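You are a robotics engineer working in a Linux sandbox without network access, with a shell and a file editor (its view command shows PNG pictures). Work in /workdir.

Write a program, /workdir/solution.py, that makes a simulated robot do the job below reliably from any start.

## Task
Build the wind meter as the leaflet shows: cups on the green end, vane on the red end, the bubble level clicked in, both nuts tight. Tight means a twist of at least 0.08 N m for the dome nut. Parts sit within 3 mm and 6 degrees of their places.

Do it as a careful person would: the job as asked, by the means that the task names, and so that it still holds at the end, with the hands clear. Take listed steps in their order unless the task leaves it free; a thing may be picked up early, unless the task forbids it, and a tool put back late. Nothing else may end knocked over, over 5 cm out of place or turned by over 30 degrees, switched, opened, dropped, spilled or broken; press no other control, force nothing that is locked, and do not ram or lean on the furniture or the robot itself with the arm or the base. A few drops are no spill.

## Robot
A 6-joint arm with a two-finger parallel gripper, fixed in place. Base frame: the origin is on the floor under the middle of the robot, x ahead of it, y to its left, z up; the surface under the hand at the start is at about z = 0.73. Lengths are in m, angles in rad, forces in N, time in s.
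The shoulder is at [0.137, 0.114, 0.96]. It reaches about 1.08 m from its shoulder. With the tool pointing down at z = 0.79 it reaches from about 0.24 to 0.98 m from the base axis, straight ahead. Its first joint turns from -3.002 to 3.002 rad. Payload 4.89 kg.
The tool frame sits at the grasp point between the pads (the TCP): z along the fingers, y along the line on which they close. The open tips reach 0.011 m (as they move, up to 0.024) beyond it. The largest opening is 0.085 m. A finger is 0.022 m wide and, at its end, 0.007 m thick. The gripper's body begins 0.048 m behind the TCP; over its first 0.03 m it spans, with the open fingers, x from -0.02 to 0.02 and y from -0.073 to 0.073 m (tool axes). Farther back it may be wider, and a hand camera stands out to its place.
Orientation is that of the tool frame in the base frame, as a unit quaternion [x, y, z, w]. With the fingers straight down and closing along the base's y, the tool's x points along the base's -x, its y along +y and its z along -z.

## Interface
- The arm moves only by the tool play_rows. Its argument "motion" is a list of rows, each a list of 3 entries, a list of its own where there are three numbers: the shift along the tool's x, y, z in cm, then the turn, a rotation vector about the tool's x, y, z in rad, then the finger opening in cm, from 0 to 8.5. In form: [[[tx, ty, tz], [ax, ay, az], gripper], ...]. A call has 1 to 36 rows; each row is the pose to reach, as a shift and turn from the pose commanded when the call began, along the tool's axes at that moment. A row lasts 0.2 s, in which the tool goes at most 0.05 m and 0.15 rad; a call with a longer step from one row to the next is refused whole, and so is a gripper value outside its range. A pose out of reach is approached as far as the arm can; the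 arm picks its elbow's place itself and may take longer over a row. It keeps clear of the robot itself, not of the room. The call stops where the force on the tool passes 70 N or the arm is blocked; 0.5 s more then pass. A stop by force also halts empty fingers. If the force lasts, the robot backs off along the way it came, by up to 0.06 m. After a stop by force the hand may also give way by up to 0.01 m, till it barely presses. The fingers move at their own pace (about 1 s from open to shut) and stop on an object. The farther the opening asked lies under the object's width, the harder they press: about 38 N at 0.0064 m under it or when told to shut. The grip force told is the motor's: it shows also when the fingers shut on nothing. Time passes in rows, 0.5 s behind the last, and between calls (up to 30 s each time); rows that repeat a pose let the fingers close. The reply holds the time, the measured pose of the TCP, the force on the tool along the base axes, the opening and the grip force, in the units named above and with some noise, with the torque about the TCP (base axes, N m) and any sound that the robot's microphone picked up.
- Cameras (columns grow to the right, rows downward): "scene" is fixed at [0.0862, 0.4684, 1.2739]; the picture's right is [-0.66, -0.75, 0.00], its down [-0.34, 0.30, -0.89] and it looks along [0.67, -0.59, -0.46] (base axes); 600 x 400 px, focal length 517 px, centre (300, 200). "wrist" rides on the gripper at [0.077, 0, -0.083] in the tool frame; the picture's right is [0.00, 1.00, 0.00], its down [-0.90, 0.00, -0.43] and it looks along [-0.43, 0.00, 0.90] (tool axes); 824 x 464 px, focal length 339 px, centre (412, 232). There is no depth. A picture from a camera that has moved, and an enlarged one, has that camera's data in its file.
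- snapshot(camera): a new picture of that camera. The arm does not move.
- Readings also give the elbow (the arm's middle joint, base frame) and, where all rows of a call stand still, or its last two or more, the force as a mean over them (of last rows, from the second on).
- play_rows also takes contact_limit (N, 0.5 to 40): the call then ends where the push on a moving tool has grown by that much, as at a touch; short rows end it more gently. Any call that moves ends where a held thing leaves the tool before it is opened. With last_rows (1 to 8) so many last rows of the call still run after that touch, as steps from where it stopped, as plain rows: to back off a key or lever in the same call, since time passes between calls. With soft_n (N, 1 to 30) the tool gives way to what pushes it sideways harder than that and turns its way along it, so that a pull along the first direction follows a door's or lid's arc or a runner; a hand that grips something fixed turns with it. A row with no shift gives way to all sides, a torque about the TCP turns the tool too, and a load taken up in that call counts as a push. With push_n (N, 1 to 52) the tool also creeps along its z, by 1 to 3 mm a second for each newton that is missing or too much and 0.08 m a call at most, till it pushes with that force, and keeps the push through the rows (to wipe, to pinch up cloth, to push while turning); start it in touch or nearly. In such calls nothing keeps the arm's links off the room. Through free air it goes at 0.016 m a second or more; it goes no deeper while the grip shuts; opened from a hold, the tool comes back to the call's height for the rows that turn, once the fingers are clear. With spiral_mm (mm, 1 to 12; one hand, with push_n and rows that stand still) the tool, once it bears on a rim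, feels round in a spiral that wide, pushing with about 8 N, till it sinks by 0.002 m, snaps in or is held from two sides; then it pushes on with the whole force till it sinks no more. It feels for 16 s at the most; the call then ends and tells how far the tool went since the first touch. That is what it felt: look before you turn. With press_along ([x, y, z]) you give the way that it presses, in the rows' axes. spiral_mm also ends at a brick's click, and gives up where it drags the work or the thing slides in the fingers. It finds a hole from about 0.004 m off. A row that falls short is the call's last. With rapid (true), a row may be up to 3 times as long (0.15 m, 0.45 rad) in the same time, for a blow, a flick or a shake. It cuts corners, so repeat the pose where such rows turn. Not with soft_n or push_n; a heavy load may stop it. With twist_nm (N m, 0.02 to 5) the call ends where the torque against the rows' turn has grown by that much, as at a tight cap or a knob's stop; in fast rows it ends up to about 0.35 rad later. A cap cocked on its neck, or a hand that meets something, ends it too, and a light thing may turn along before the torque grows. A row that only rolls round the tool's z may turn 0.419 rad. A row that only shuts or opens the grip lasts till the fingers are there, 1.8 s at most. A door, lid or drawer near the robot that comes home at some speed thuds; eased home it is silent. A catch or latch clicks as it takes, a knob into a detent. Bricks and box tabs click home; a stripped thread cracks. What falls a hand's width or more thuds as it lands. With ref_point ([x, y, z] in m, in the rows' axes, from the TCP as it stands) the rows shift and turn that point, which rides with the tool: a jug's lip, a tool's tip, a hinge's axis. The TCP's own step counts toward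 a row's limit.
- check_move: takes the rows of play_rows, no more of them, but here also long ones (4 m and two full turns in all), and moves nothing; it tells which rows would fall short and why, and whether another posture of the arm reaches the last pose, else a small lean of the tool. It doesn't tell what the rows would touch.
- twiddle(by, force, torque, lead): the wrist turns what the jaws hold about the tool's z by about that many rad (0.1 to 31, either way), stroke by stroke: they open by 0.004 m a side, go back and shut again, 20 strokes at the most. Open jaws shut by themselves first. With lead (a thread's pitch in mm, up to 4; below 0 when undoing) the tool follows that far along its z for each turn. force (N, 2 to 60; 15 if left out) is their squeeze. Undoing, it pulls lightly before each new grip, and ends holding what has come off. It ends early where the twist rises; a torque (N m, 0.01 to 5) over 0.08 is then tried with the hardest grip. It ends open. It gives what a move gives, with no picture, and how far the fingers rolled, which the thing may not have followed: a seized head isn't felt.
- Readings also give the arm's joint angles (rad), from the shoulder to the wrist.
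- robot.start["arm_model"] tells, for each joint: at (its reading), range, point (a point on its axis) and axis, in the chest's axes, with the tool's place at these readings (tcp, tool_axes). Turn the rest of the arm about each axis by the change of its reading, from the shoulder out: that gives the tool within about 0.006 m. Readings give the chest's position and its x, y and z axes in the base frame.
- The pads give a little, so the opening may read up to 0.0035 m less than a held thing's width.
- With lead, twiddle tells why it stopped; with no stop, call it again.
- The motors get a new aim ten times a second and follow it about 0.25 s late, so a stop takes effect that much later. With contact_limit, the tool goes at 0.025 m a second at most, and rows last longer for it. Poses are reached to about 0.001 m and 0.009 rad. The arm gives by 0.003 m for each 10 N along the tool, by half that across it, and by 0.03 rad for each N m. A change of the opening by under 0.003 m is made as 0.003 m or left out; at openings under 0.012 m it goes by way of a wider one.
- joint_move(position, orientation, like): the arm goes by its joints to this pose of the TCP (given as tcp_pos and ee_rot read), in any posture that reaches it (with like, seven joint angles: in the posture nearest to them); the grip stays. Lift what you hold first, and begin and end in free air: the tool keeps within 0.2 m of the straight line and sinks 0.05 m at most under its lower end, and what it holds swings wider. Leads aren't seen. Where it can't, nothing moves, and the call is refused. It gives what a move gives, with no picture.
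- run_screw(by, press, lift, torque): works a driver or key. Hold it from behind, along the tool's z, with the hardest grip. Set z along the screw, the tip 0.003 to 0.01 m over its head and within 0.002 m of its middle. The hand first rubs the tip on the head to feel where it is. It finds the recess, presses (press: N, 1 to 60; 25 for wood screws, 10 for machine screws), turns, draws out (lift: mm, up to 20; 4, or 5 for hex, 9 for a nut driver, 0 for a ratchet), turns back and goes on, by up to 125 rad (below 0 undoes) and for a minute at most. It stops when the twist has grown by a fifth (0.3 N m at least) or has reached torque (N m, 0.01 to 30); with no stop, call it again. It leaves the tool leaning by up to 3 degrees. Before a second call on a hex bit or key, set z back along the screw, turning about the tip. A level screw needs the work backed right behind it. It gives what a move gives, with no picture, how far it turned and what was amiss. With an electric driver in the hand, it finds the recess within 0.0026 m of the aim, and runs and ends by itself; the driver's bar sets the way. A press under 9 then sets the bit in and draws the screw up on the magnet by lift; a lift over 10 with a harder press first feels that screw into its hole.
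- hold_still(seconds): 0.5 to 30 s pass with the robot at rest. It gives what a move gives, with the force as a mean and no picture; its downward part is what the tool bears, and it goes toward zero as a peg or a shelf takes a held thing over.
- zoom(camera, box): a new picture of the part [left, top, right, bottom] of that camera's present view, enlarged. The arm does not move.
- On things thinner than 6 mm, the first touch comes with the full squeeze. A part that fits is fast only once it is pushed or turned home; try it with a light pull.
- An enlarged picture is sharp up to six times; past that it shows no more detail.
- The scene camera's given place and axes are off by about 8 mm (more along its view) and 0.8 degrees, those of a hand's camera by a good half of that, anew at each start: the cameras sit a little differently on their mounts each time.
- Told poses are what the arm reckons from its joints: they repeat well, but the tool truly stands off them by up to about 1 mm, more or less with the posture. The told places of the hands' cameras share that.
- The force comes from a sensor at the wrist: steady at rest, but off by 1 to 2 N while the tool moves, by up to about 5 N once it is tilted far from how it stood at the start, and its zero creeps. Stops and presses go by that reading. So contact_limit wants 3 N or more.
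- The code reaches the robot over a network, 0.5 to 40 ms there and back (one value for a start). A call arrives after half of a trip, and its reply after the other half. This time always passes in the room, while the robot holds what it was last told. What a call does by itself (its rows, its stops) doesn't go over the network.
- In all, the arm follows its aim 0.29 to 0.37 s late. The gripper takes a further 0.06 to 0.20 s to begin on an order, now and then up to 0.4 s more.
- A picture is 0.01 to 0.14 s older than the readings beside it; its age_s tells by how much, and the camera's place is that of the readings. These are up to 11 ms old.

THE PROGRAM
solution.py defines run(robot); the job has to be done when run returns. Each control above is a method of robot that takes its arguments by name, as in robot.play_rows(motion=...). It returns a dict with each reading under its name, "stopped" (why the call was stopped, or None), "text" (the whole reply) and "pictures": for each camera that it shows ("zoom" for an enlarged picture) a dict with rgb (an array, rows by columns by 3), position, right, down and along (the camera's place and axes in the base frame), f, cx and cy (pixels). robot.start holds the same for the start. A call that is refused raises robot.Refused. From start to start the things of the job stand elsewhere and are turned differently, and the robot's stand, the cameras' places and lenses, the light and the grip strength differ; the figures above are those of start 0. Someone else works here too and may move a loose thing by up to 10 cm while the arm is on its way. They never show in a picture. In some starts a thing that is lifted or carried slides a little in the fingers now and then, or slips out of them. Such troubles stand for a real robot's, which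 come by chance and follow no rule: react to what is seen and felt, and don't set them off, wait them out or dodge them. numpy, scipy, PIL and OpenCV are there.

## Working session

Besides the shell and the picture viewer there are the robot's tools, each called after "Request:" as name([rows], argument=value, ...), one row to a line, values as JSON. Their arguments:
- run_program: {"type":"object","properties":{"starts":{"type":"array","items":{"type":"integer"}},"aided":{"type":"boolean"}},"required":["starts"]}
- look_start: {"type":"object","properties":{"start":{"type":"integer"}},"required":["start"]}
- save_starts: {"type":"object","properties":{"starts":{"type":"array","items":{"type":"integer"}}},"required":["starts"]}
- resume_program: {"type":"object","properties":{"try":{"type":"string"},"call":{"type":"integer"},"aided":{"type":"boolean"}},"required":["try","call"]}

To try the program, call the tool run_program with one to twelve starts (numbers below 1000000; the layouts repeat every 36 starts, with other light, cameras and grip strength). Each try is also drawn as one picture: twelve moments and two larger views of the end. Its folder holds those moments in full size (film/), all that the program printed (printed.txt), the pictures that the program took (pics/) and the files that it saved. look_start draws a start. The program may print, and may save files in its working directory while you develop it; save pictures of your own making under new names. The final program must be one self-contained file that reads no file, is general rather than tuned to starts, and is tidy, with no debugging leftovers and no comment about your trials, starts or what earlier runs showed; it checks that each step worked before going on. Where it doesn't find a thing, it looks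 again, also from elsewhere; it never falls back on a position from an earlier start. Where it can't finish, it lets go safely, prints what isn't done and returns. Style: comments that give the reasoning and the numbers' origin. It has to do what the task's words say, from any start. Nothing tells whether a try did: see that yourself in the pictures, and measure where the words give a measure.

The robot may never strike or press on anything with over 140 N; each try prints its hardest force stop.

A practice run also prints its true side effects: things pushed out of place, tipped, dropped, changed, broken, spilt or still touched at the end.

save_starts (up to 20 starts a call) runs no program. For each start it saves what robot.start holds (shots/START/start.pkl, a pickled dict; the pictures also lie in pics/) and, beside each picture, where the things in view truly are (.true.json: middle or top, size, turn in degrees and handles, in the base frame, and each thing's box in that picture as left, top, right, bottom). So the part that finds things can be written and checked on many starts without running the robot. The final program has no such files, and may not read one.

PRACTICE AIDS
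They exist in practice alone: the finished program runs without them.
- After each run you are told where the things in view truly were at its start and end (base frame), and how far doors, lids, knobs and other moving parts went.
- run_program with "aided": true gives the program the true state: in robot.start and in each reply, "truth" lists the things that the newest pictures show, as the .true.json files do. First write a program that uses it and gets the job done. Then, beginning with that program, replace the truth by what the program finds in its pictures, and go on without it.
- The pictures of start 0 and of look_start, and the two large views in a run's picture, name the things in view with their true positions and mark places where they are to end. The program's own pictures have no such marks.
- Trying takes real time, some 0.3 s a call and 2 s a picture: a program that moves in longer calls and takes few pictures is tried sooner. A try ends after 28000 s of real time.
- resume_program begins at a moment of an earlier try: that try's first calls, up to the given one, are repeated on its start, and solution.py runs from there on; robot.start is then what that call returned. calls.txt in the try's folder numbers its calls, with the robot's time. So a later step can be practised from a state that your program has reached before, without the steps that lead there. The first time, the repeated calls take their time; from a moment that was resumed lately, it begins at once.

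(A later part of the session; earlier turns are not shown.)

```bash
cd /workdir; ls; ls dev; wc -l dev/*.py; cat dev/mk.sh dev/lg.sh; cat dev/p1_geo.py dev/p2_kit.py
```

```text
__pycache__
dev
pics
runs
shots
solution.py
start0
base.py
d_dev.py
e1.py
e2.py
e3.py
e4.py
e5.py
ed.py
lg.sh
mk.sh
mont.py
old_p7.txt
p1_geo.py
p2_kit.py
p3_see.py
p4_arm.py
p5_find.py
p6_bench.py
p7_hand.py
p8_job.py
t1.py
t10.py
t11.py
t12.py
t2.py
t3.py
t4.py
t5.py
t6.py
t7.py
t8.py
t9.py
tl.py
vis0.py
    86 dev/base.py
    68 dev/d_dev.py
    33 dev/e1.py
    20 dev/e2.py
    31 dev/e3.py
    21 dev/e4.py
    27 dev/e5.py
     8 dev/ed.py
    17 dev/mont.py
   234 dev/p1_geo.py
   111 dev/p2_kit.py
   199 dev/p3_see.py
   194 dev/p4_arm.py
   278 dev/p5_find.py
   258 dev/p6_bench.py
   196 dev/p7_hand.py
   312 dev/p8_job.py
     8 dev/t1.py
    11 dev/t10.py
     8 dev/t11.py
    13 dev/t12.py
    21 dev/t2.py
    33 dev/t3.py
    15 dev/t4.py
    18 dev/t5.py
     6 dev/t6.py
    17 dev/t7.py
    32 dev/t8.py
    25 dev/t9.py
    79 dev/tl.py
    69 dev/vis0.py
  2448 total
#!/bin/bash
cd /workdir/dev; cat p[0-9]*.py d_dev.py "$@" > ../solution.py; python -m pyflakes ../solution.py 2>/dev/null | head; python -m py_compile ../solution.py
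#!/bin/bash
# compact log: lg.sh run
sed -E 's/np.float64//g; s/ +/ /g; s/\[ /[/g; s/ \]/]/g; s/-0\. /0 /g; s/\. / /g' /workdir/runs/$1/log.txt | cut -c1-${2:-220}
import copy
import itertools

import cv2
import numpy as np
from scipy.optimize import least_squares
from scipy.spatial import cKDTree
from scipy.spatial.transform import Rotation

MM = 0.001
DEG = np.pi / 180
X, Y, Z = np.eye(3)
SAME = np.eye(4)


class Trouble(Exception):
    """A step did not work out; the text says how."""


# ----------------------------------------------------------------------------------------
# Poses (4 x 4 matrices)
# ----------------------------------------------------------------------------------------

def length(v):
    return np.linalg.norm(v, axis=-1)


def unit(v):
    return v / np.maximum(length(v), 1e-12)[..., None]


def wrap(angle, period=2 * np.pi):
    return (angle + period / 2) % period - period / 2


def pose(axes=np.eye(3), origin=(0, 0, 0)):
    result = np.eye(4)
    result[:3, :3], result[:3, 3] = axes, origin
    return result


def shift(vector):
    return pose(origin=vector)


def turn(vector):
    return pose(cv2.Rodrigues(np.asarray(vector, float))[0])


def raised(place, height):
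    return shift(height * Z) @ place


def turn_vector(place):
    return Rotation.from_matrix(place[:3, :3]).as_rotvec()


def inverse(place):
    return pose(place[:3, :3].T, -place[:3, 3] @ place[:3, :3])


def apply(place, points):
    return np.asarray(points) @ place[:3, :3].T + place[:3, 3]


def heading(vector):
    return np.arctan2(vector[1], vector[0])


def level_way(angle):
    return np.array([np.cos(angle), np.sin(angle), 0])


def blend(first, last, share):
    """The pose that share of the way from first to last."""
    result = first @ turn(share * turn_vector(inverse(first) @ last))
    result[:3, 3] = first[:3, 3] + share * (last[:3, 3] - first[:3, 3])
    return result


def pointing_down(yaw, lean=0.0):
    """Fingers down and leaning toward yaw, with the camera on the side they lean away from."""
    return turn(yaw * Z) @ turn(-lean * Y) @ pose(np.diag([-1.0, 1, -1]))


# ----------------------------------------------------------------------------------------
# Shapes
# ----------------------------------------------------------------------------------------

def along_lines(starts, ends, spacing):
    """Evenly spread points on straight lines, with each line's direction."""
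    starts, ends = np.asarray(starts, float), np.asarray(ends, float)
    counts = np.ceil(length(ends - starts) / spacing).astype(int)
    line = np.repeat(np.arange(len(counts)), counts)
    share = np.concatenate([(np.arange(n) + 0.5) / max(n, 1) for n in counts])
    return starts[line] + share[:, None] * (ends - starts)[line], unit(ends - starts)[line]


def along_circle(radius, height, spacing):
    angle = np.linspace(0, 2 * np.pi, max(8, int(2 * np.pi * radius / spacing)), endpoint=False)
    cos, sin = np.cos(angle), np.sin(angle)
    return np.c_[radius * cos, radius * sin, height + 0 * cos], np.c_[-sin, cos, 0 * cos]


def joined(pairs):
    return tuple(np.concatenate(column) for column in zip(*pairs))


class Solid:
    """An outline (mm, anticlockwise) spun about z or, given a thickness, drawn out along y."""

    GRID = 0.1 * MM

    def __init__(self, outline, thickness=None, place=SAME, rings=(), squares=()):
        self.outline = np.array(outline, float) * MM
        self.half = thickness and thickness * MM / 2
        self.place = place
        sides = unit(np.roll(self.outline, -1, 0) - self.outline)
        bends = np.arccos(np.clip((sides * np.roll(sides, 1, 0)).sum(1), -1, 1))
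        self.corners = self.outline[bends > 25 * DEG]
        # A sharp corner shows all round, as do the given rings (radius, height), which are
        # printed on the solid. A blunt one shows only where it forms the silhouette.
        self.rings = [c for c in self.outline[bends > 55 * DEG] if c[0] > 0] + [np.array(r) * MM for r in rings]
        self.blunt = [(self.outline[k], sides[[k - 1, k]]) for k in np.flatnonzero((bends > 25 * DEG) & (bends <= 55 * DEG))]
        self.squares = squares      # the mouths of sockets
        # The inside is kept as a bitmap, pared by 0.2 mm so that no edge hides itself.
        self.low = self.outline.min(0) - 5 * self.GRID
        cells = np.round((self.outline - self.low) / self.GRID).astype(np.int32)
        if not self.half:
            cells[self.outline[:, 0] == 0, 0] = 0
        bitmap = cv2.fillPoly(np.zeros(cells.max(0)[::-1] + 6, np.uint8), [cells], 1)
        self.bitmap = cv2.erode(bitmap, np.ones((5, 5))) > 0

    def holds(self, points):
        x, y, z = np.moveaxis(apply(inverse(self.place), points), -1, 0)
        across = x if self.half else np.hypot(x, y)
        rows, columns = self.bitmap.shape
        inside = self.bitmap[np.clip((z - self.low[1]) / self.GRID + 0.5, 0, rows - 1).astype(int),
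                             np.clip((across - self.low[0]) / self.GRID + 0.5, 0, columns - 1).astype(int)]
        return inside & (np.abs(y) < self.half - 0.2 * MM) if self.half else inside

    def edges(self, eye, spacing):
        """Points and directions of all lines that may show in a picture taken from eye."""
        flat, way = along_lines(self.outline, np.roll(self.outline, -1, 0), spacing)
        if self.half:
            found = [(np.insert(flat, 1, y, 1), np.insert(way, 1, 0, 1)) for y in (-self.half, self.half)]
            found.append(along_lines(*(np.insert(self.corners, 1, y, 1) for y in (-self.half, self.half)), spacing))
        else:
            found = [along_circle(*ring, spacing) for ring in self.rings]
            found += [along_lines(s, np.roll(s, -1, 0), spacing) for s in self.squares]
            eye = apply(inverse(self.place), eye)
            found += self.horizons(eye, flat, way)
            for (radius, height), sides in self.blunt:
                points, ways = along_circle(radius, height, spacing)
                facing = [(np.cross(ways, Z) * up - Z * out) * (eye - points) for out, up in sides]
                keep = facing[0].sum(1) * facing[1].sum(1) < 0
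                found.append((points[keep], ways[keep]))
        points, ways = joined(found)
        return apply(self.place, points), ways @ self.place[:3, :3].T

    @staticmethod
    def horizons(eye, flat, way):
        """Where the line of sight grazes the spun surface, left and right."""
        (radius, height), (outward, upward) = flat.T, (way[:, 1], -way[:, 0])
        cos = radius - upward * (eye[2] - height) / np.where(outward > 0.01, outward, 1e-9)
        cos /= max(np.hypot(eye[0], eye[1]), 1e-9)
        keep = (np.abs(cos) < 1) & (outward > 0.01)
        found = []
        for side in (-1, 1):
            angle = heading(eye) + side * np.arccos(cos[keep])
            spoke = np.c_[np.cos(angle), np.sin(angle), 0 * angle]
            points = spoke * radius[keep, None] + Z * height[keep, None]
            normals = spoke * outward[keep, None] + Z * upward[keep, None]
            found.append((points, unit(np.cross(normals, eye - points))))
        return found

    def skin(self, spacing):
        """Points all over the surface."""
        flat = np.r_[self.outline, along_lines(self.outline, np.roll(self.outline, -1, 0), spacing)[0]]
        if self.half:
            cells = np.argwhere(self.bitmap[::round(spacing / self.GRID), ::round(spacing / self.GRID)])
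            face = self.low + cells[:, ::-1] * spacing
            layers = np.linspace(-self.half, self.half, int(2 * self.half / spacing) + 2)
            found = [np.insert(flat, 1, y, 1) for y in layers] + [np.insert(face, 1, y, 1) for y in layers[[0, -1]]]
        else:
            found = [along_circle(*ring, spacing)[0] for ring in flat]
        points = apply(self.place, np.concatenate(found))
        return points[np.unique(np.round(points * 2 / spacing), axis=0, return_index=True)[1]]


class Shape:
    """A rigid thing made of solids."""

    def __init__(self, name, *solids, spacing=3 * MM):
        self.name, self.solids = name, solids
        self.skin = np.concatenate([solid.skin(spacing) for solid in solids])
        self.low, self.high = self.skin.min(0), self.skin.max(0)
        self.middle = (self.low + self.high) / 2
        self.size = length(self.high - self.low)

    def holds(self, points):
        return np.any([solid.holds(points) for solid in self.solids], 0)

    def edges(self, eye, spacing):
        """The edges that the shape does not hide from eye itself."""
        points, ways = joined([solid.edges(eye, spacing) for solid in self.solids])
        steps = np.r_[0, np.geomspace(0.3 * MM, 8 * MM, 14), np.arange(9 * MM, min(self.size, 0.1), 1.2 * MM)]
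        hidden = self.holds(points[:, None] + steps[:, None] * unit(eye - points)[:, None]).any(1)
        return points[~hidden], ways[~hidden]


def assembled(name, members):
    """One shape made of several, each with its place."""
    solids = []
    for shape, place in members:
        for solid in map(copy.copy, shape.solids):
            solid.place = place @ solid.place
            solids.append(solid)
    return Shape(name, *solids)


def block(x_from, x_to, z_from, z_to, thickness, place=SAME):
    return Solid([(x_from, z_from), (x_to, z_from), (x_to, z_to), (x_from, z_to)], thickness, place)


def drum(radius, z_from, z_to, place=SAME):
    return Solid([(0, z_from), (radius, z_from), (radius, z_to), (0, z_to)], place=place)


def arc(radius, z_middle, from_degrees, to_degrees):
    angles = np.linspace(from_degrees, to_degrees, 31) * DEG
    return list(zip(np.round(radius * np.cos(angles), 6), z_middle + radius * np.sin(angles)))


# ----------------------------------------------------------------------------------------
# The kit. Sizes are in mm, measured in enlarged pictures of the hand camera. A round part
# has its origin in the middle of its underside. A part with a peg has it where peg and stem
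# cross, with x along the stem and the peg down.
# ----------------------------------------------------------------------------------------

BORE = 3.3                  # radius of every bore; the shafts have 3.0
SOCKET_RADIUS = 13.4 * MM   # from a hub's axis to the middle of a socket
HUB_FACE = 16 * MM          # the face with the sockets
HUB_HEIGHT = 22 * MM
STEM_HALF = 3 * MM          # stems are 6 mm square and rest on the hub's face
PEG_DEPTH = 11 * MM         # how far a peg goes into its socket
BOWL = np.array([56, 3, 0]) * MM   # middle of a cup's rim
HALF_SPAN = 115 * MM        # from the middle of the cross arm to a shaft
BEAM_TOP = 50 * MM
THREAD_PITCH = 1 * MM       # M6


def sensor(name):
    return Shape(name, Solid([(BORE, 0), (13.5, 0), (13.5, 8.5), (BORE, 8.5)], rings=[(13.5, 6.9)]))


def housing(name, top):
    return Shape(name, Solid([(15, 0), (19, 0), (19, 13), (13.5, 21), (13.5, top - 0.8), (12.7, top),
                              (10.3, top), (9.8, top - 0.6), (9.8, top - 3), (BORE, top - 3),
                              (BORE, 12), (15, 12)], rings=[(10.1, top)]))


def hub(name, sockets):
    """Each socket is given by its direction in degrees and its width."""
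    mouths = [apply(turn(angle * DEG * Z) @ shift([SOCKET_RADIUS, 0, HUB_FACE]),
                    np.array([(-1, -1, 0), (1, -1, 0), (1, 1, 0), (-1, 1, 0)]) * (8.6, width, 0) * MM / 2)
              for angle, width in sockets]
    return Shape(name, Solid([(BORE, 0), (21, 0), (21, 15.4), (20.4, 16), (7.5, 16), (7.5, 22), (BORE, 22)],
                             rings=[(20.7, 15.7)], squares=mouths))


def peg(width):
    return Solid([(-2.8, -14.4), (2.8, -14.4), (4, -13.2), (4, 3), (-4, 3), (-4, -13.2)], width)


def shaft(top, place=SAME):
    return Solid([(0, top - 25), (3, top - 25), (3, top - 2), (2, top), (0, top)], place=place)


LEVEL = Shape("bubble level", Solid([(0, 0), (9.9, 0), (9.9, 11.3), (9.2, 12), (0, 12)],
                                    rings=[(3.95, 12), (3.55, 12), (2.3, 12)]))
SPEED_SENSOR = sensor("speed sensor")
DIRECTION_SENSOR = sensor("direction sensor")
TALL_HOUSING = housing("tall housing", 50)
SHORT_HOUSING = housing("short housing", 28)
SEAL_RINGS = [(7.9, 6), (5.05, 6)]
BEARING = Shape("ball bearing", Solid([(BORE, 0), (9.4, 0), (9.4, 5.6), (8.9, 6), (BORE, 6)], rings=SEAL_RINGS))
CUP_HUB = hub("cup hub", [(0, 8.6), (120, 8.6), (240, 8.6)])
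VANE_HUB = hub("vane hub", [(0, 6.6), (180, 11.6)])
NUT = Shape("dome nut", Solid([(3, 0), (12, 0), (12, 10.7)] + arc(13.2, 4.8, 29, 90) + [(0, 12), (3, 12)]))
CUP = Shape("wind cup", peg(8), block(4, 37, -2.8, 2.8, 5.6),
            Solid(arc(20, 0, -90, 0) + arc(18.7, 0, 0, -90), place=shift(BOWL) @ turn(-90 * DEG * X)))
TAIL = Shape("vane tail", peg(11), block(4, 50, -3, 3, 6),
             Solid([(35, -3), (60, -11.3), (98, -11.3), (100, -10.3), (100.7, -8.5), (104.3, 46.5), (103.5, 49),
                    (101, 50.3), (83.5, 50.3), (81.5, 49.5), (35, 3)], 2))
POINTER = Shape("vane pointer", peg(6), block(4, 26, -3, 3, 6),
                Solid([(0, 26), (4.5, 26), (7, 29.3), (7, 42), (4.5, 51.5), (1.5, 57.7), (0, 57.7)],
                      place=turn(90 * DEG * Y)))

# The cross arm has its origin under the middle of its foot and x toward the red end.
GREEN, RED = shift(-HALF_SPAN * X), shift(HALF_SPAN * X)
SEAT = Solid([(10.5, 50), (12.3, 50), (12.3, 53.8), (10.5, 53.8)])
CROSS_ARM = Shape("cross arm", drum(50, 0, 13), drum(13, 13, 36.5), block(-115, 115, 36.5, 50, 28), SEAT,
                  drum(19.1, 33.5, 50.4, GREEN), drum(3, 50.4, 110.6, GREEN), shaft(135.6, GREEN),
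                  drum(19.1, 33.5, 50.4, RED), drum(3, 50.4, 88.6, RED), shaft(113.6, RED))
SHAFT_TIP = Shape("shaft", shaft(0))
LEVEL_SEAT = Shape("seat of the level", SEAT)

# What holds the parts at the start. A rack has its origin on the mat under a socket of its
# rail, with x the way the stems point.
BEARING_STAND = Shape("bearing stand", drum(14.5, 0, 3.5), drum(5.5, 3.5, 11))
CUP_RACK = Shape("cup rack", block(-21, 70, 0, 5, 156), block(-13, 13, 5, 23, 156))
VANE_RACK = Shape("vane rack", block(-21, 78, 0, 5, 110), block(-13, 13, 5, 23, 110))
# An A3 board that leans back by 28 degrees; taking it as steeper errs on the safe side.
LEAFLET = Shape("leaflet", block(0, 3, 0, 305, 425, turn(25 * DEG * Y)), spacing=8 * MM)
MAT_TOP, TABLE_TOP = 0.738, 0.730
MAT_HALF = np.array([0.18, 0.41])


# ----------------------------------------------------------------------------------------
# The hand, as boxes in the tool frame
# ----------------------------------------------------------------------------------------

PAD_HALF = 11 * MM


def tip_reach(opening):
    """How far the tips stand beyond the TCP. They swing on 57 mm links, from 24 mm to 11 mm."""
    return 11 * MM + 57 * MM * (np.sqrt(1 - (opening / 2 / (57 * MM) - 0.103) ** 2) - 0.767)


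def hand_boxes(opening):
    """Lower and upper corners: pad, pad holder, knuckle and links of each finger, then the rest."""
    side, tip = opening / 2 / MM, tip_reach(opening) / MM
    finger = [((-11, side, tip - 38), (11, side + 7, tip)),
              ((-8, side + 7, tip - 38), (8, side + 14, tip - 3)),
              ((-14, side, tip - 58), (14, side + 32, tip - 36)),
              ((-20, min(side, 12 + side / 3), -48), (20, min(side + 48, 73), tip - 50))]
    mirrored = [((a[0], -b[1], a[2]), (b[0], -a[1], b[2])) for a, b in finger]
    rest = [((-20, -73, -95), (20, 73, -48)), ((-40, -42, -190), (40, 42, -92)),
            ((-56, -20, -128), (-30, 20, -78)), ((38, -16, -128), (100, 16, -80)),
            ((-65, -65, -305), (65, 65, -180))]
    return np.array(finger + mirrored + rest).transpose(1, 0, 2) * MM
```

```bash
cd /workdir; cat dev/p3_see.py dev/p4_arm.py
```

```text
# ----------------------------------------------------------------------------------------
# Pictures, and fitting shapes to their edges
# ----------------------------------------------------------------------------------------

FAINT = 5.0     # a step in shade of this size counts as half an edge; the grain stays under it


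def told_camera(picture):
    axes = np.array([picture["right"], picture["down"], picture["along"]]).T
    return pose(Rotation.from_matrix(axes).as_matrix(), picture["position"])


class View:
    """A picture with the camera's pose and, for the hand camera, the hand's."""

    def __init__(self, picture, correction=SAME, hand=None, opening=0.0):
        self.rgb = np.asarray(picture["rgb"])
        self.told = told_camera(picture)
        self.camera = self.told @ correction
        self.hand, self.opening = hand, opening
        self.covers = []    # things that may hide a piece of what is looked at
        self.focal = picture["f"]
        self.centre = np.array([picture["cx"], picture["cy"]]) - 0.5
        self.size = np.array(self.rgb.shape[1::-1])
        # The square root spreads the dark shades, where the black parts have their edges.
        self.shades = cv2.GaussianBlur(16 * np.sqrt(self.rgb.astype(np.float32) + 6), (0, 0), 0.8)

    @property
    def eye(self):
        return self.camera[:3, 3]

    def project(self, points):
        local = apply(inverse(self.camera), points)
        return self.centre + self.focal * local[..., :2] / np.maximum(local[..., 2:], 1e-3)

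    def on_plane(self, pixels, height):
        slopes = (np.asarray(pixels, float) - self.centre) / self.focal
        rays = np.concatenate([slopes, np.ones_like(slopes[..., :1])], -1) @ self.camera[:3, :3].T
        return self.eye + rays * (height - self.eye[2]) / np.minimum(rays[..., 2:], -1e-6)

    def pixel_size(self, point):
        return length(point - self.eye) / self.focal

    def shows(self, points):
        """Which points lie in the frame and not behind the hand or a cover."""
        pixels = self.project(points)
        shown = ((pixels > 4) & (pixels < self.size - 5)).all(-1)
        if self.hand is not None:
            low, high = hand_boxes(self.opening)[:, :9]
            eye, ends = apply(inverse(self.hand), self.eye), apply(inverse(self.hand), points)
            ray = (ends - eye)[..., None, :] + 1e-9
            first, second = (low - 0.5 * MM - eye) / ray, (high + 0.5 * MM - eye) / ray
            enters, leaves = np.minimum(first, second).max(-1), np.maximum(first, second).min(-1)
            shown &= ~((enters < leaves) & (enters < 1) & (leaves > 0)).any(-1)
        for thing in self.covers:
            line = points[..., None, :] + np.arange(4)[:, None] * 5 * MM * unit(self.eye - points)[..., None, :]
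            shown &= ~thing.shape.holds(apply(inverse(thing.place), line)).any(-1)
        return shown

    def outline(self, shape, place, most=500):
        """The edges of a shape that this view shows, in the shape's frame."""
        spacing = max(5 * self.pixel_size(place[:3, 3]), shape.size / 120)
        points, ways = shape.edges(apply(inverse(place), self.eye), spacing)
        keep = np.flatnonzero(self.shows(apply(place, points)))
        # Lines that run toward the camera crowd together; one point for each spot is enough.
        spots = np.round(self.project(apply(place, points[keep])) * self.pixel_size(place[:3, 3]) / (0.6 * spacing))
        keep = keep[np.sort(np.unique(spots, axis=0, return_index=True)[1])]
        keep = keep[np.linspace(0, len(keep) - 1, min(most, len(keep))).astype(int)]
        return points[keep], ways[keep]

    def steps_across(self, points, ways, reach):
        """Look reach pixels to both sides of each point; gives where the shade steps, and how much."""
        pixels = self.project(points)
        along = unit(self.project(points + 0.1 * MM * ways) - pixels)
        normal = np.c_[along[:, 1], -along[:, 0]]
        offsets = np.arange(-reach - 2, reach + 3.0)
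        grid = (pixels[:, None, None] + offsets[:, None, None] * normal[:, None, None]
                + np.linspace(-3, 3, 5)[:, None] * along[:, None, None])
        shades = cv2.remap(self.shades, grid.reshape(len(points), -1, 2).astype(np.float32), None,
                           cv2.INTER_LINEAR, borderMode=cv2.BORDER_REPLICATE)
        shades = shades.reshape(len(points), len(offsets), 5, 3).mean(2)
        step = length(shades[:, 2:] - shades[:, :-2]) / np.sqrt(3)
        before, here, after = step[:, :-2], step[:, 1:-1], step[:, 2:]
        peak = (here >= before) & (here > after)
        vertex = 0.5 * (before - after) / np.minimum(before - 2 * here + after, -1e-6)
        return pixels, normal, offsets[2:-2] + peak * vertex, peak * here

    def edge_maps(self, shrink):
        """For eight directions, how much each spot of the shrunk picture looks like such an edge."""
        small = cv2.resize(self.shades, None, fx=1 / shrink, fy=1 / shrink, interpolation=cv2.INTER_AREA)
        right, down = (cv2.Sobel(small, cv2.CV_32F, *d) / 4 for d in ((1, 0), (0, 1)))
        steps = np.array([length(down * np.cos(a) - right * np.sin(a)) / np.sqrt(3)
                          for a in np.arange(8) * np.pi / 8], np.float32)
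        steps = np.maximum(steps - np.roll(steps, 4, 0), 0)
        return np.pad(steps / (steps + 3 * FAINT), ((0, 0), (1, 1), (1, 1)))


def rate_places(views, shape, places, grain, like=None):
    """How well the shape's edges lie on edges at each of many places, which are grain apart."""
    like = places[len(places) // 2] if like is None else like
    places = np.asarray(places)
    total = np.zeros(len(places))
    for view in views:
        points, ways = view.outline(shape, like, most=160)
        if len(points) < 8:
            continue
        shrink = max(1.0, grain / view.pixel_size(like[:3, 3]))
        maps = view.edge_maps(shrink)
        for first in range(0, len(places), 2000):
            some = places[first:first + 2000]
            pixels, ahead = (view.project(p @ some[:, :3, :3].transpose(0, 2, 1) + some[:, None, :3, 3])
                             for p in (points, points + 0.1 * MM * ways))
            way = np.arctan2(*np.moveaxis(ahead - pixels, -1, 0)[::-1])
            cell = np.clip((pixels + 0.5) / shrink + 1, 0, np.array(maps.shape[:0:-1]) - 1).astype(int)
            found = maps[np.round(way * 8 / np.pi).astype(int) % 8, cell[..., 1], cell[..., 0]]
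            total[first:first + 2000] += found.mean(1) / len(views)
    return total


def spread(place, *ranges):
    """All places made by moving along (or, with an angle, about) the given axes of a place.

    Each range is (move, axis, reach, step), move being shift or turn.
    """
    places = place[None]
    for move, axis, reach, step in ranges:
        count = round(reach / step)
        moves = np.array([move(axis * step * k) for k in range(-count, count + 1)])
        places = (places[:, None] @ moves[None]).reshape(-1, 4, 4)
    return places


def fit(views, shape, place, slack, reach=1.2 * MM, expected=None):
    """Pull a shape's edges onto the edges in the views; gives its place and the share that met one.

    slack is the spread of the place about the expected one: three shifts and three turns in
    the shape's frame. Each edge point is drawn to all steps of shade near it, the nearer and
    stronger the more, and "near" narrows from round to round.
    """
    expected = place if expected is None else expected
    stiffness = np.diag(1 / np.square(slack))
    met = 0.0
    for near in (reach, reach / 2.5, reach / 5):
        seen = []
        for view in views:
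            points, ways = view.outline(shape, place)
            if len(points) >= 8:
                pixel = view.pixel_size(place[:3, 3])
                pixels = int(np.clip(near / pixel, 3, 30))
                seen.append((view, points, pixel, pixels)
                            + view.steps_across(apply(place, points), ways @ place[:3, :3].T, pixels))
        if not seen:
            return place, 0.0
        for narrowing in np.geomspace(2, 5, 5):
            away = inverse(expected) @ place
            matrix, pull, shares = stiffness.copy(), -stiffness @ np.r_[away[:3, 3], turn_vector(away)], []
            for view, points, pixel, pixels, start, normal, offset, step in seen:
                world = apply(place, points)
                now = view.project(world)
                miss = offset - ((now - start) * normal).sum(1)[:, None]
                strength = step ** 2 / (step ** 2 + FAINT ** 2)
                draw = strength * np.sqrt(step / FAINT) * np.exp(-0.5 * (miss / max(0.7, pixels / narrowing)) ** 2)
                drawn = draw.sum(1)
                slope = np.stack([((view.project(world + 0.01 * MM * axis) - now) * normal).sum(1)
                                  for axis in place[:3, :3].T], 1) / (0.01 * MM)
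                slope = np.c_[slope, np.cross(points, slope)]
                # Errors of neighbouring points are alike, so a view counts as 30 readings,
                # each good to half a pixel or, where that is finer, to the model's 0.1 mm.
                weight = drawn / (drawn + 0.2) * 30 / len(points) / max(0.5, 0.1 * MM / pixel) ** 2
                matrix += (slope.T * weight) @ slope
                pull += (slope.T * weight) @ ((draw * miss).sum(1) / (drawn + 1e-9))
                shares.append((strength * (np.abs(miss) < max(1.0, 0.25 * MM / pixel))).max(1))
            change = np.linalg.solve(matrix, pull)
            place = place @ shift(change[:3]) @ turn(change[3:])
            met = np.concatenate(shares).mean()
    return place, met


def search(views, shape, place, slack):
    """Like fit, from farther off: scatter places, keep the best and scatter anew round them."""
    dice, pivot = np.random.default_rng(0), shift(shape.middle)
    mean, scatter, best = np.zeros(6), np.diag(np.square(slack)), place
    for grain in np.geomspace(max(slack[:3].max() / 2, 0.5 * MM), 0.5 * MM, 7):
        steps = dice.multivariate_normal(mean, scatter, 2000)
        moves = np.tile(SAME, (len(steps), 1, 1))
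        moves[:, :3, :3], moves[:, :3, 3] = Rotation.from_rotvec(steps[:, 3:]).as_matrix(), steps[:, :3]
        places = place @ pivot @ moves @ inverse(pivot)
        # Where the views leave a choice, the place nearest to the expected one wins.
        rates = rate_places(views, shape, places, grain, best) - 0.002 * np.square(steps / slack).sum(1)
        order = np.argsort(-rates)[:100]
        mean, scatter, best = steps[order].mean(0), 1.3 * np.cov(steps[order].T), places[order[0]]
    return fit(views, shape, best, slack, expected=place)


def slack(shifts, turns):
    """A spread for fit, from mm and degrees."""
    return np.r_[np.broadcast_to(shifts, 3) * MM, np.broadcast_to(turns, 3) * DEG]


# ----------------------------------------------------------------------------------------
# The arm and the hand camera
# ----------------------------------------------------------------------------------------

ROW_SHIFT, ROW_TURN, ROWS = 0.045, 0.13, 36     # a little under the limits of play_rows
STIFFNESS = 2.2 / MM    # with which the tool presses, in N for each m that its aim lies deeper


class Arm:
    """Moves by absolute poses, and works out beforehand which of them the arm reaches."""

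    def __init__(self, robot):
        self.robot = robot
        model = robot.start["arm_model"]
        real = [k for k, axis in enumerate(model["axis"]) if np.any(axis)]
        self.real, self.limits = real, np.array(model["range"])[real]
        base, shoulder, elbow, wrist, bend, _ = np.array(model["point"])[real]
        sideways, outward = np.array(model["axis"])[real][[1, 4]]
        self.base = base + robot.start["chest position"]
        self.upper_arm, self.forearm = (length(v - (v @ sideways) * sideways) for v in (elbow - shoulder, wrist - elbow))
        self.side_step = (bend - base) @ sideways
        self.wrist_step = abs((model["tcp"] - bend) @ outward)
        self.hand_length = (model["tcp"] - bend) @ np.array(model["tool_axes"][2])
        self.note(robot.start)
        self.aim = self.place.copy()
        self.opening = min(self.width, 85 * MM)

    def note(self, reply):
        self.place = pose(Rotation.from_quat(reply["ee_rot"]).as_matrix(), reply["tcp_pos"])
        self.joints = np.array(reply["joint angles"])[self.real]
        self.force = np.array(reply.get("mean force", reply["ft_force"]))
        self.width = reply["grip_width"]
        self.text = reply["text"]
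        return reply["stopped"]

    @property
    def flipped(self):
        return self.joints[4] < 0

    @property
    def holding(self):
        return self.width > self.opening + 2 * MM

    def solve(self, place, flipped=False):
        """Joint angles for a pose, elbow up, or None if it is out of easy reach."""
        tool_x, _, tool_z, tcp = place[:3].T
        centre = tcp - self.hand_length * tool_z - self.base
        if length(centre[:2]) < 0.28:
            return None
        swing = heading(centre) - np.arcsin(self.side_step / length(centre[:2]))
        out, side = level_way(swing), level_way(swing + np.pi / 2)
        bend = np.arccos(np.clip(tool_z @ side, -1, 1)) * (-1 if flipped else 1)
        if abs(np.sin(bend)) < 0.35:    # near this stretch the wrist would spin round
            return None
        pitch = np.arctan2(-(tool_z @ out) / np.sin(bend), -tool_z[2] / np.sin(bend))
        link = np.cos(pitch) * out - np.sin(pitch) * Z
        roll = np.arctan2(tool_x @ np.cross(link, tool_z), -tool_x @ link)
        wrist = centre - self.wrist_step * link
        cos = (((wrist @ out) ** 2 + wrist[2] ** 2 - self.upper_arm ** 2 - self.forearm ** 2)
               / (2 * self.upper_arm * self.forearm))
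        if not -1 < cos < np.cos(0.22):     # 5 mm short of the stretched arm
            return None
        elbow = np.arccos(cos)
        shoulder = np.arctan2(wrist @ out, wrist[2]) - np.arctan2(self.forearm * np.sin(elbow),
                                                                 self.upper_arm + self.forearm * cos)
        middle = self.limits[3].mean()
        joints = np.array([wrap(swing), shoulder, elbow, middle + wrap(shoulder + elbow - pitch - middle), bend, roll])
        return joints if ((joints > self.limits[:, 0] + 0.15) & (joints < self.limits[:, 1] - 0.15)).all() else None

    def forward(self, joints):
        """The tool's pose at these joint angles, and points along the wrist and the forearm."""
        swing, shoulder, elbow, wrist_turn, bend, roll = joints
        out, side = level_way(swing), level_way(swing + np.pi / 2)
        upper, fore = (np.sin(angle) * out + np.cos(angle) * Z for angle in (shoulder, shoulder + elbow))
        end = self.base + self.upper_arm * upper + self.forearm * fore
        wrist = end + self.side_step * side
        pitch = shoulder + elbow - wrist_turn
        link = np.cos(pitch) * out - np.sin(pitch) * Z
        tool_z = np.cos(bend) * side + np.sin(bend) * np.cross(side, link)
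        tool_x = -np.cos(roll) * link + np.sin(roll) * np.cross(link, tool_z)
        place = pose(np.array([tool_x, np.cross(tool_z, tool_x), tool_z]).T,
                     wrist + self.wrist_step * link + self.hand_length * tool_z)
        return place, np.array([wrist, (wrist + end) / 2, end, end - 0.08 * fore, end - 0.16 * fore])

    def bearing(self, point):
        """The yaw in which the hand leans straight away from the shoulder."""
        away = (point - self.base)[:2]
        return heading(away) - np.arcsin(min(1, self.side_step / length(away)))

    def move(self, *places, opening=None, step=ROW_SHIFT, rest=0, **options):
        """Go through the places on straight lines. Gives the reason if the robot stopped."""
        if opening is not None:
            self.opening = float(np.clip(opening, 0, 85 * MM))
        path, last = [], self.aim
        for place in places or [self.aim]:
            between = inverse(last) @ place
            count = int(max(length(between[:3, 3]) / step, length(turn_vector(between)) / ROW_TURN) + 0.999)
            path += [blend(last, place, (k + 1) / max(count, 1)) for k in range(max(count, 1))]
            last = place
        path += [last] * rest
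        while path:
            # A call ends before its turn nears half a circle, where rotation vectors jump.
            moves = [inverse(self.aim) @ place for place in path[:ROWS]]
            moves = list(itertools.takewhile(lambda m: length(turn_vector(m)) < 2.8, moves))
            rows = [[(100 * m[:3, 3]).tolist(), turn_vector(m).tolist(), 100 * self.opening] for m in moves]
            stopped = self.note(self.robot.play_rows(motion=rows, **options))
            if stopped:
                self.aim = self.nearest([self.aim] + path[:len(rows)])
                if "left the tool" in stopped:
                    raise Trouble("the part slipped out of the fingers")
                return stopped
            self.aim, path = path[len(rows) - 1], path[len(rows):]
        # The arm takes its aim in steps of 0.9 mm and 9 mrad. A larger miss means that
        # the aim reckoned here has drifted from the robot's own.
        miss = inverse(self.aim) @ self.place
        if "push_n" in options or length(miss[:3, 3]) > 6 * MM or length(turn_vector(miss)) > 0.03:
            self.aim = self.place.copy()
        return None

    def nearest(self, path):
        """The pose on a path that the tool has got to."""
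        fine = [blend(a, b, share) for a, b in zip(path, path[1:]) for share in np.linspace(0, 1, 21)]
        miss = [inverse(place) @ self.place for place in fine]
        best = fine[np.argmin([length(m[:3, 3]) + 0.03 * length(turn_vector(m)) for m in miss])].copy()
        way = unit(path[-1][:3, 3] - path[0][:3, 3])
        best[:3, 3] += way * ((self.place[:3, 3] - best[:3, 3]) @ way)
        return best

    def settle(self, place):
        """In free air: go to a pose, and take up any drift of the aim."""
        self.move(place, rest=2)
        for _ in range(2):
            miss = inverse(place) @ self.place
            if length(miss[:3, 3]) < 0.75 * MM and length(turn_vector(miss)) < 0.0095:
                break
            self.aim = blend(self.aim, self.place, 0.6)
            self.move(place, rest=2)

    def grip(self, opening):
        self.move(opening=opening, rest=2)
        return self.width

    def feel(self, way, limit=4.0, step=1 * MM):
        """Go along a way until the push has grown by limit; True at such a touch.

        A stop takes a third of a second, in which 1 mm rows add about 4 N.
        """
        return self.move(shift(way) @ self.aim, step=step, contact_limit=limit) is not None

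    def swing(self, place, joints):
        """Change between the two postures of the wrist, which no straight move can."""
        like = np.zeros(7)
        like[self.real] = joints
        stopped = self.note(self.robot.joint_move(position=place[:3, 3].tolist(), like=like.tolist(),
                                                  orientation=Rotation.from_matrix(place[:3, :3]).as_quat().tolist()))
        self.aim = self.place.copy()
        return stopped


class Eye:
    """The hand camera. Its true place on the hand is found once, by calibrate."""

    def __init__(self, arm):
        self.arm = arm
        picture = arm.robot.start["pictures"]["wrist"]
        self.mount = inverse(arm.place) @ told_camera(picture)
        self.focal, self.size = picture["f"], np.array(picture["rgb"].shape[1::-1])
        self.correction = SAME

    def zoom(self, box):
        picture = self.arm.robot.zoom(camera="wrist", box=[int(round(edge)) for edge in box])["pictures"]["zoom"]
        return View(picture, self.correction, self.arm.place, self.arm.width)

    def look(self, points, border=6 * MM):
        """An enlarged picture that takes in the points; six times is as sharp as it gets."""
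        local = apply(inverse(self.arm.place @ self.mount @ self.correction), np.reshape(points, (-1, 3)))
        pixels = self.size / 2 + self.focal * local[:, :2] / np.maximum(local[:, 2:], 0.02)
        low, high = pixels.min(0), pixels.max(0)
        needed = high - low + 2 * border * self.focal / max(local[:, 2].min(), 0.02)
        half = self.size / 2 * np.clip((needed / self.size).max(), 1 / 6, 1)
        middle = np.clip((low + high) / 2, half, self.size - half)
        return self.zoom(np.r_[middle - half, middle + half])

    def stand(self, point, distance, hand, off_axis, aside=0.0):
        """The hand, moved to where the camera sees a point off_axis from the tool's z, toward the fingers."""
        ray = unit(np.array([-np.tan(off_axis), np.tan(aside), 1]))
        return shift(point - apply(hand, self.mount[:3, 3] + distance * ray)) @ hand

    def takes_in(self, hand, points):
        """Whether the points lie between the picture's upper edge and the fingertips."""
        x, y, z = (apply(inverse(hand), points) - self.mount[:3, 3]).T
        return ((-x > np.tan(-6 * DEG) * z) & (-x < np.tan(30 * DEG) * z) & (np.abs(y) < 0.9 * z)).all()
```

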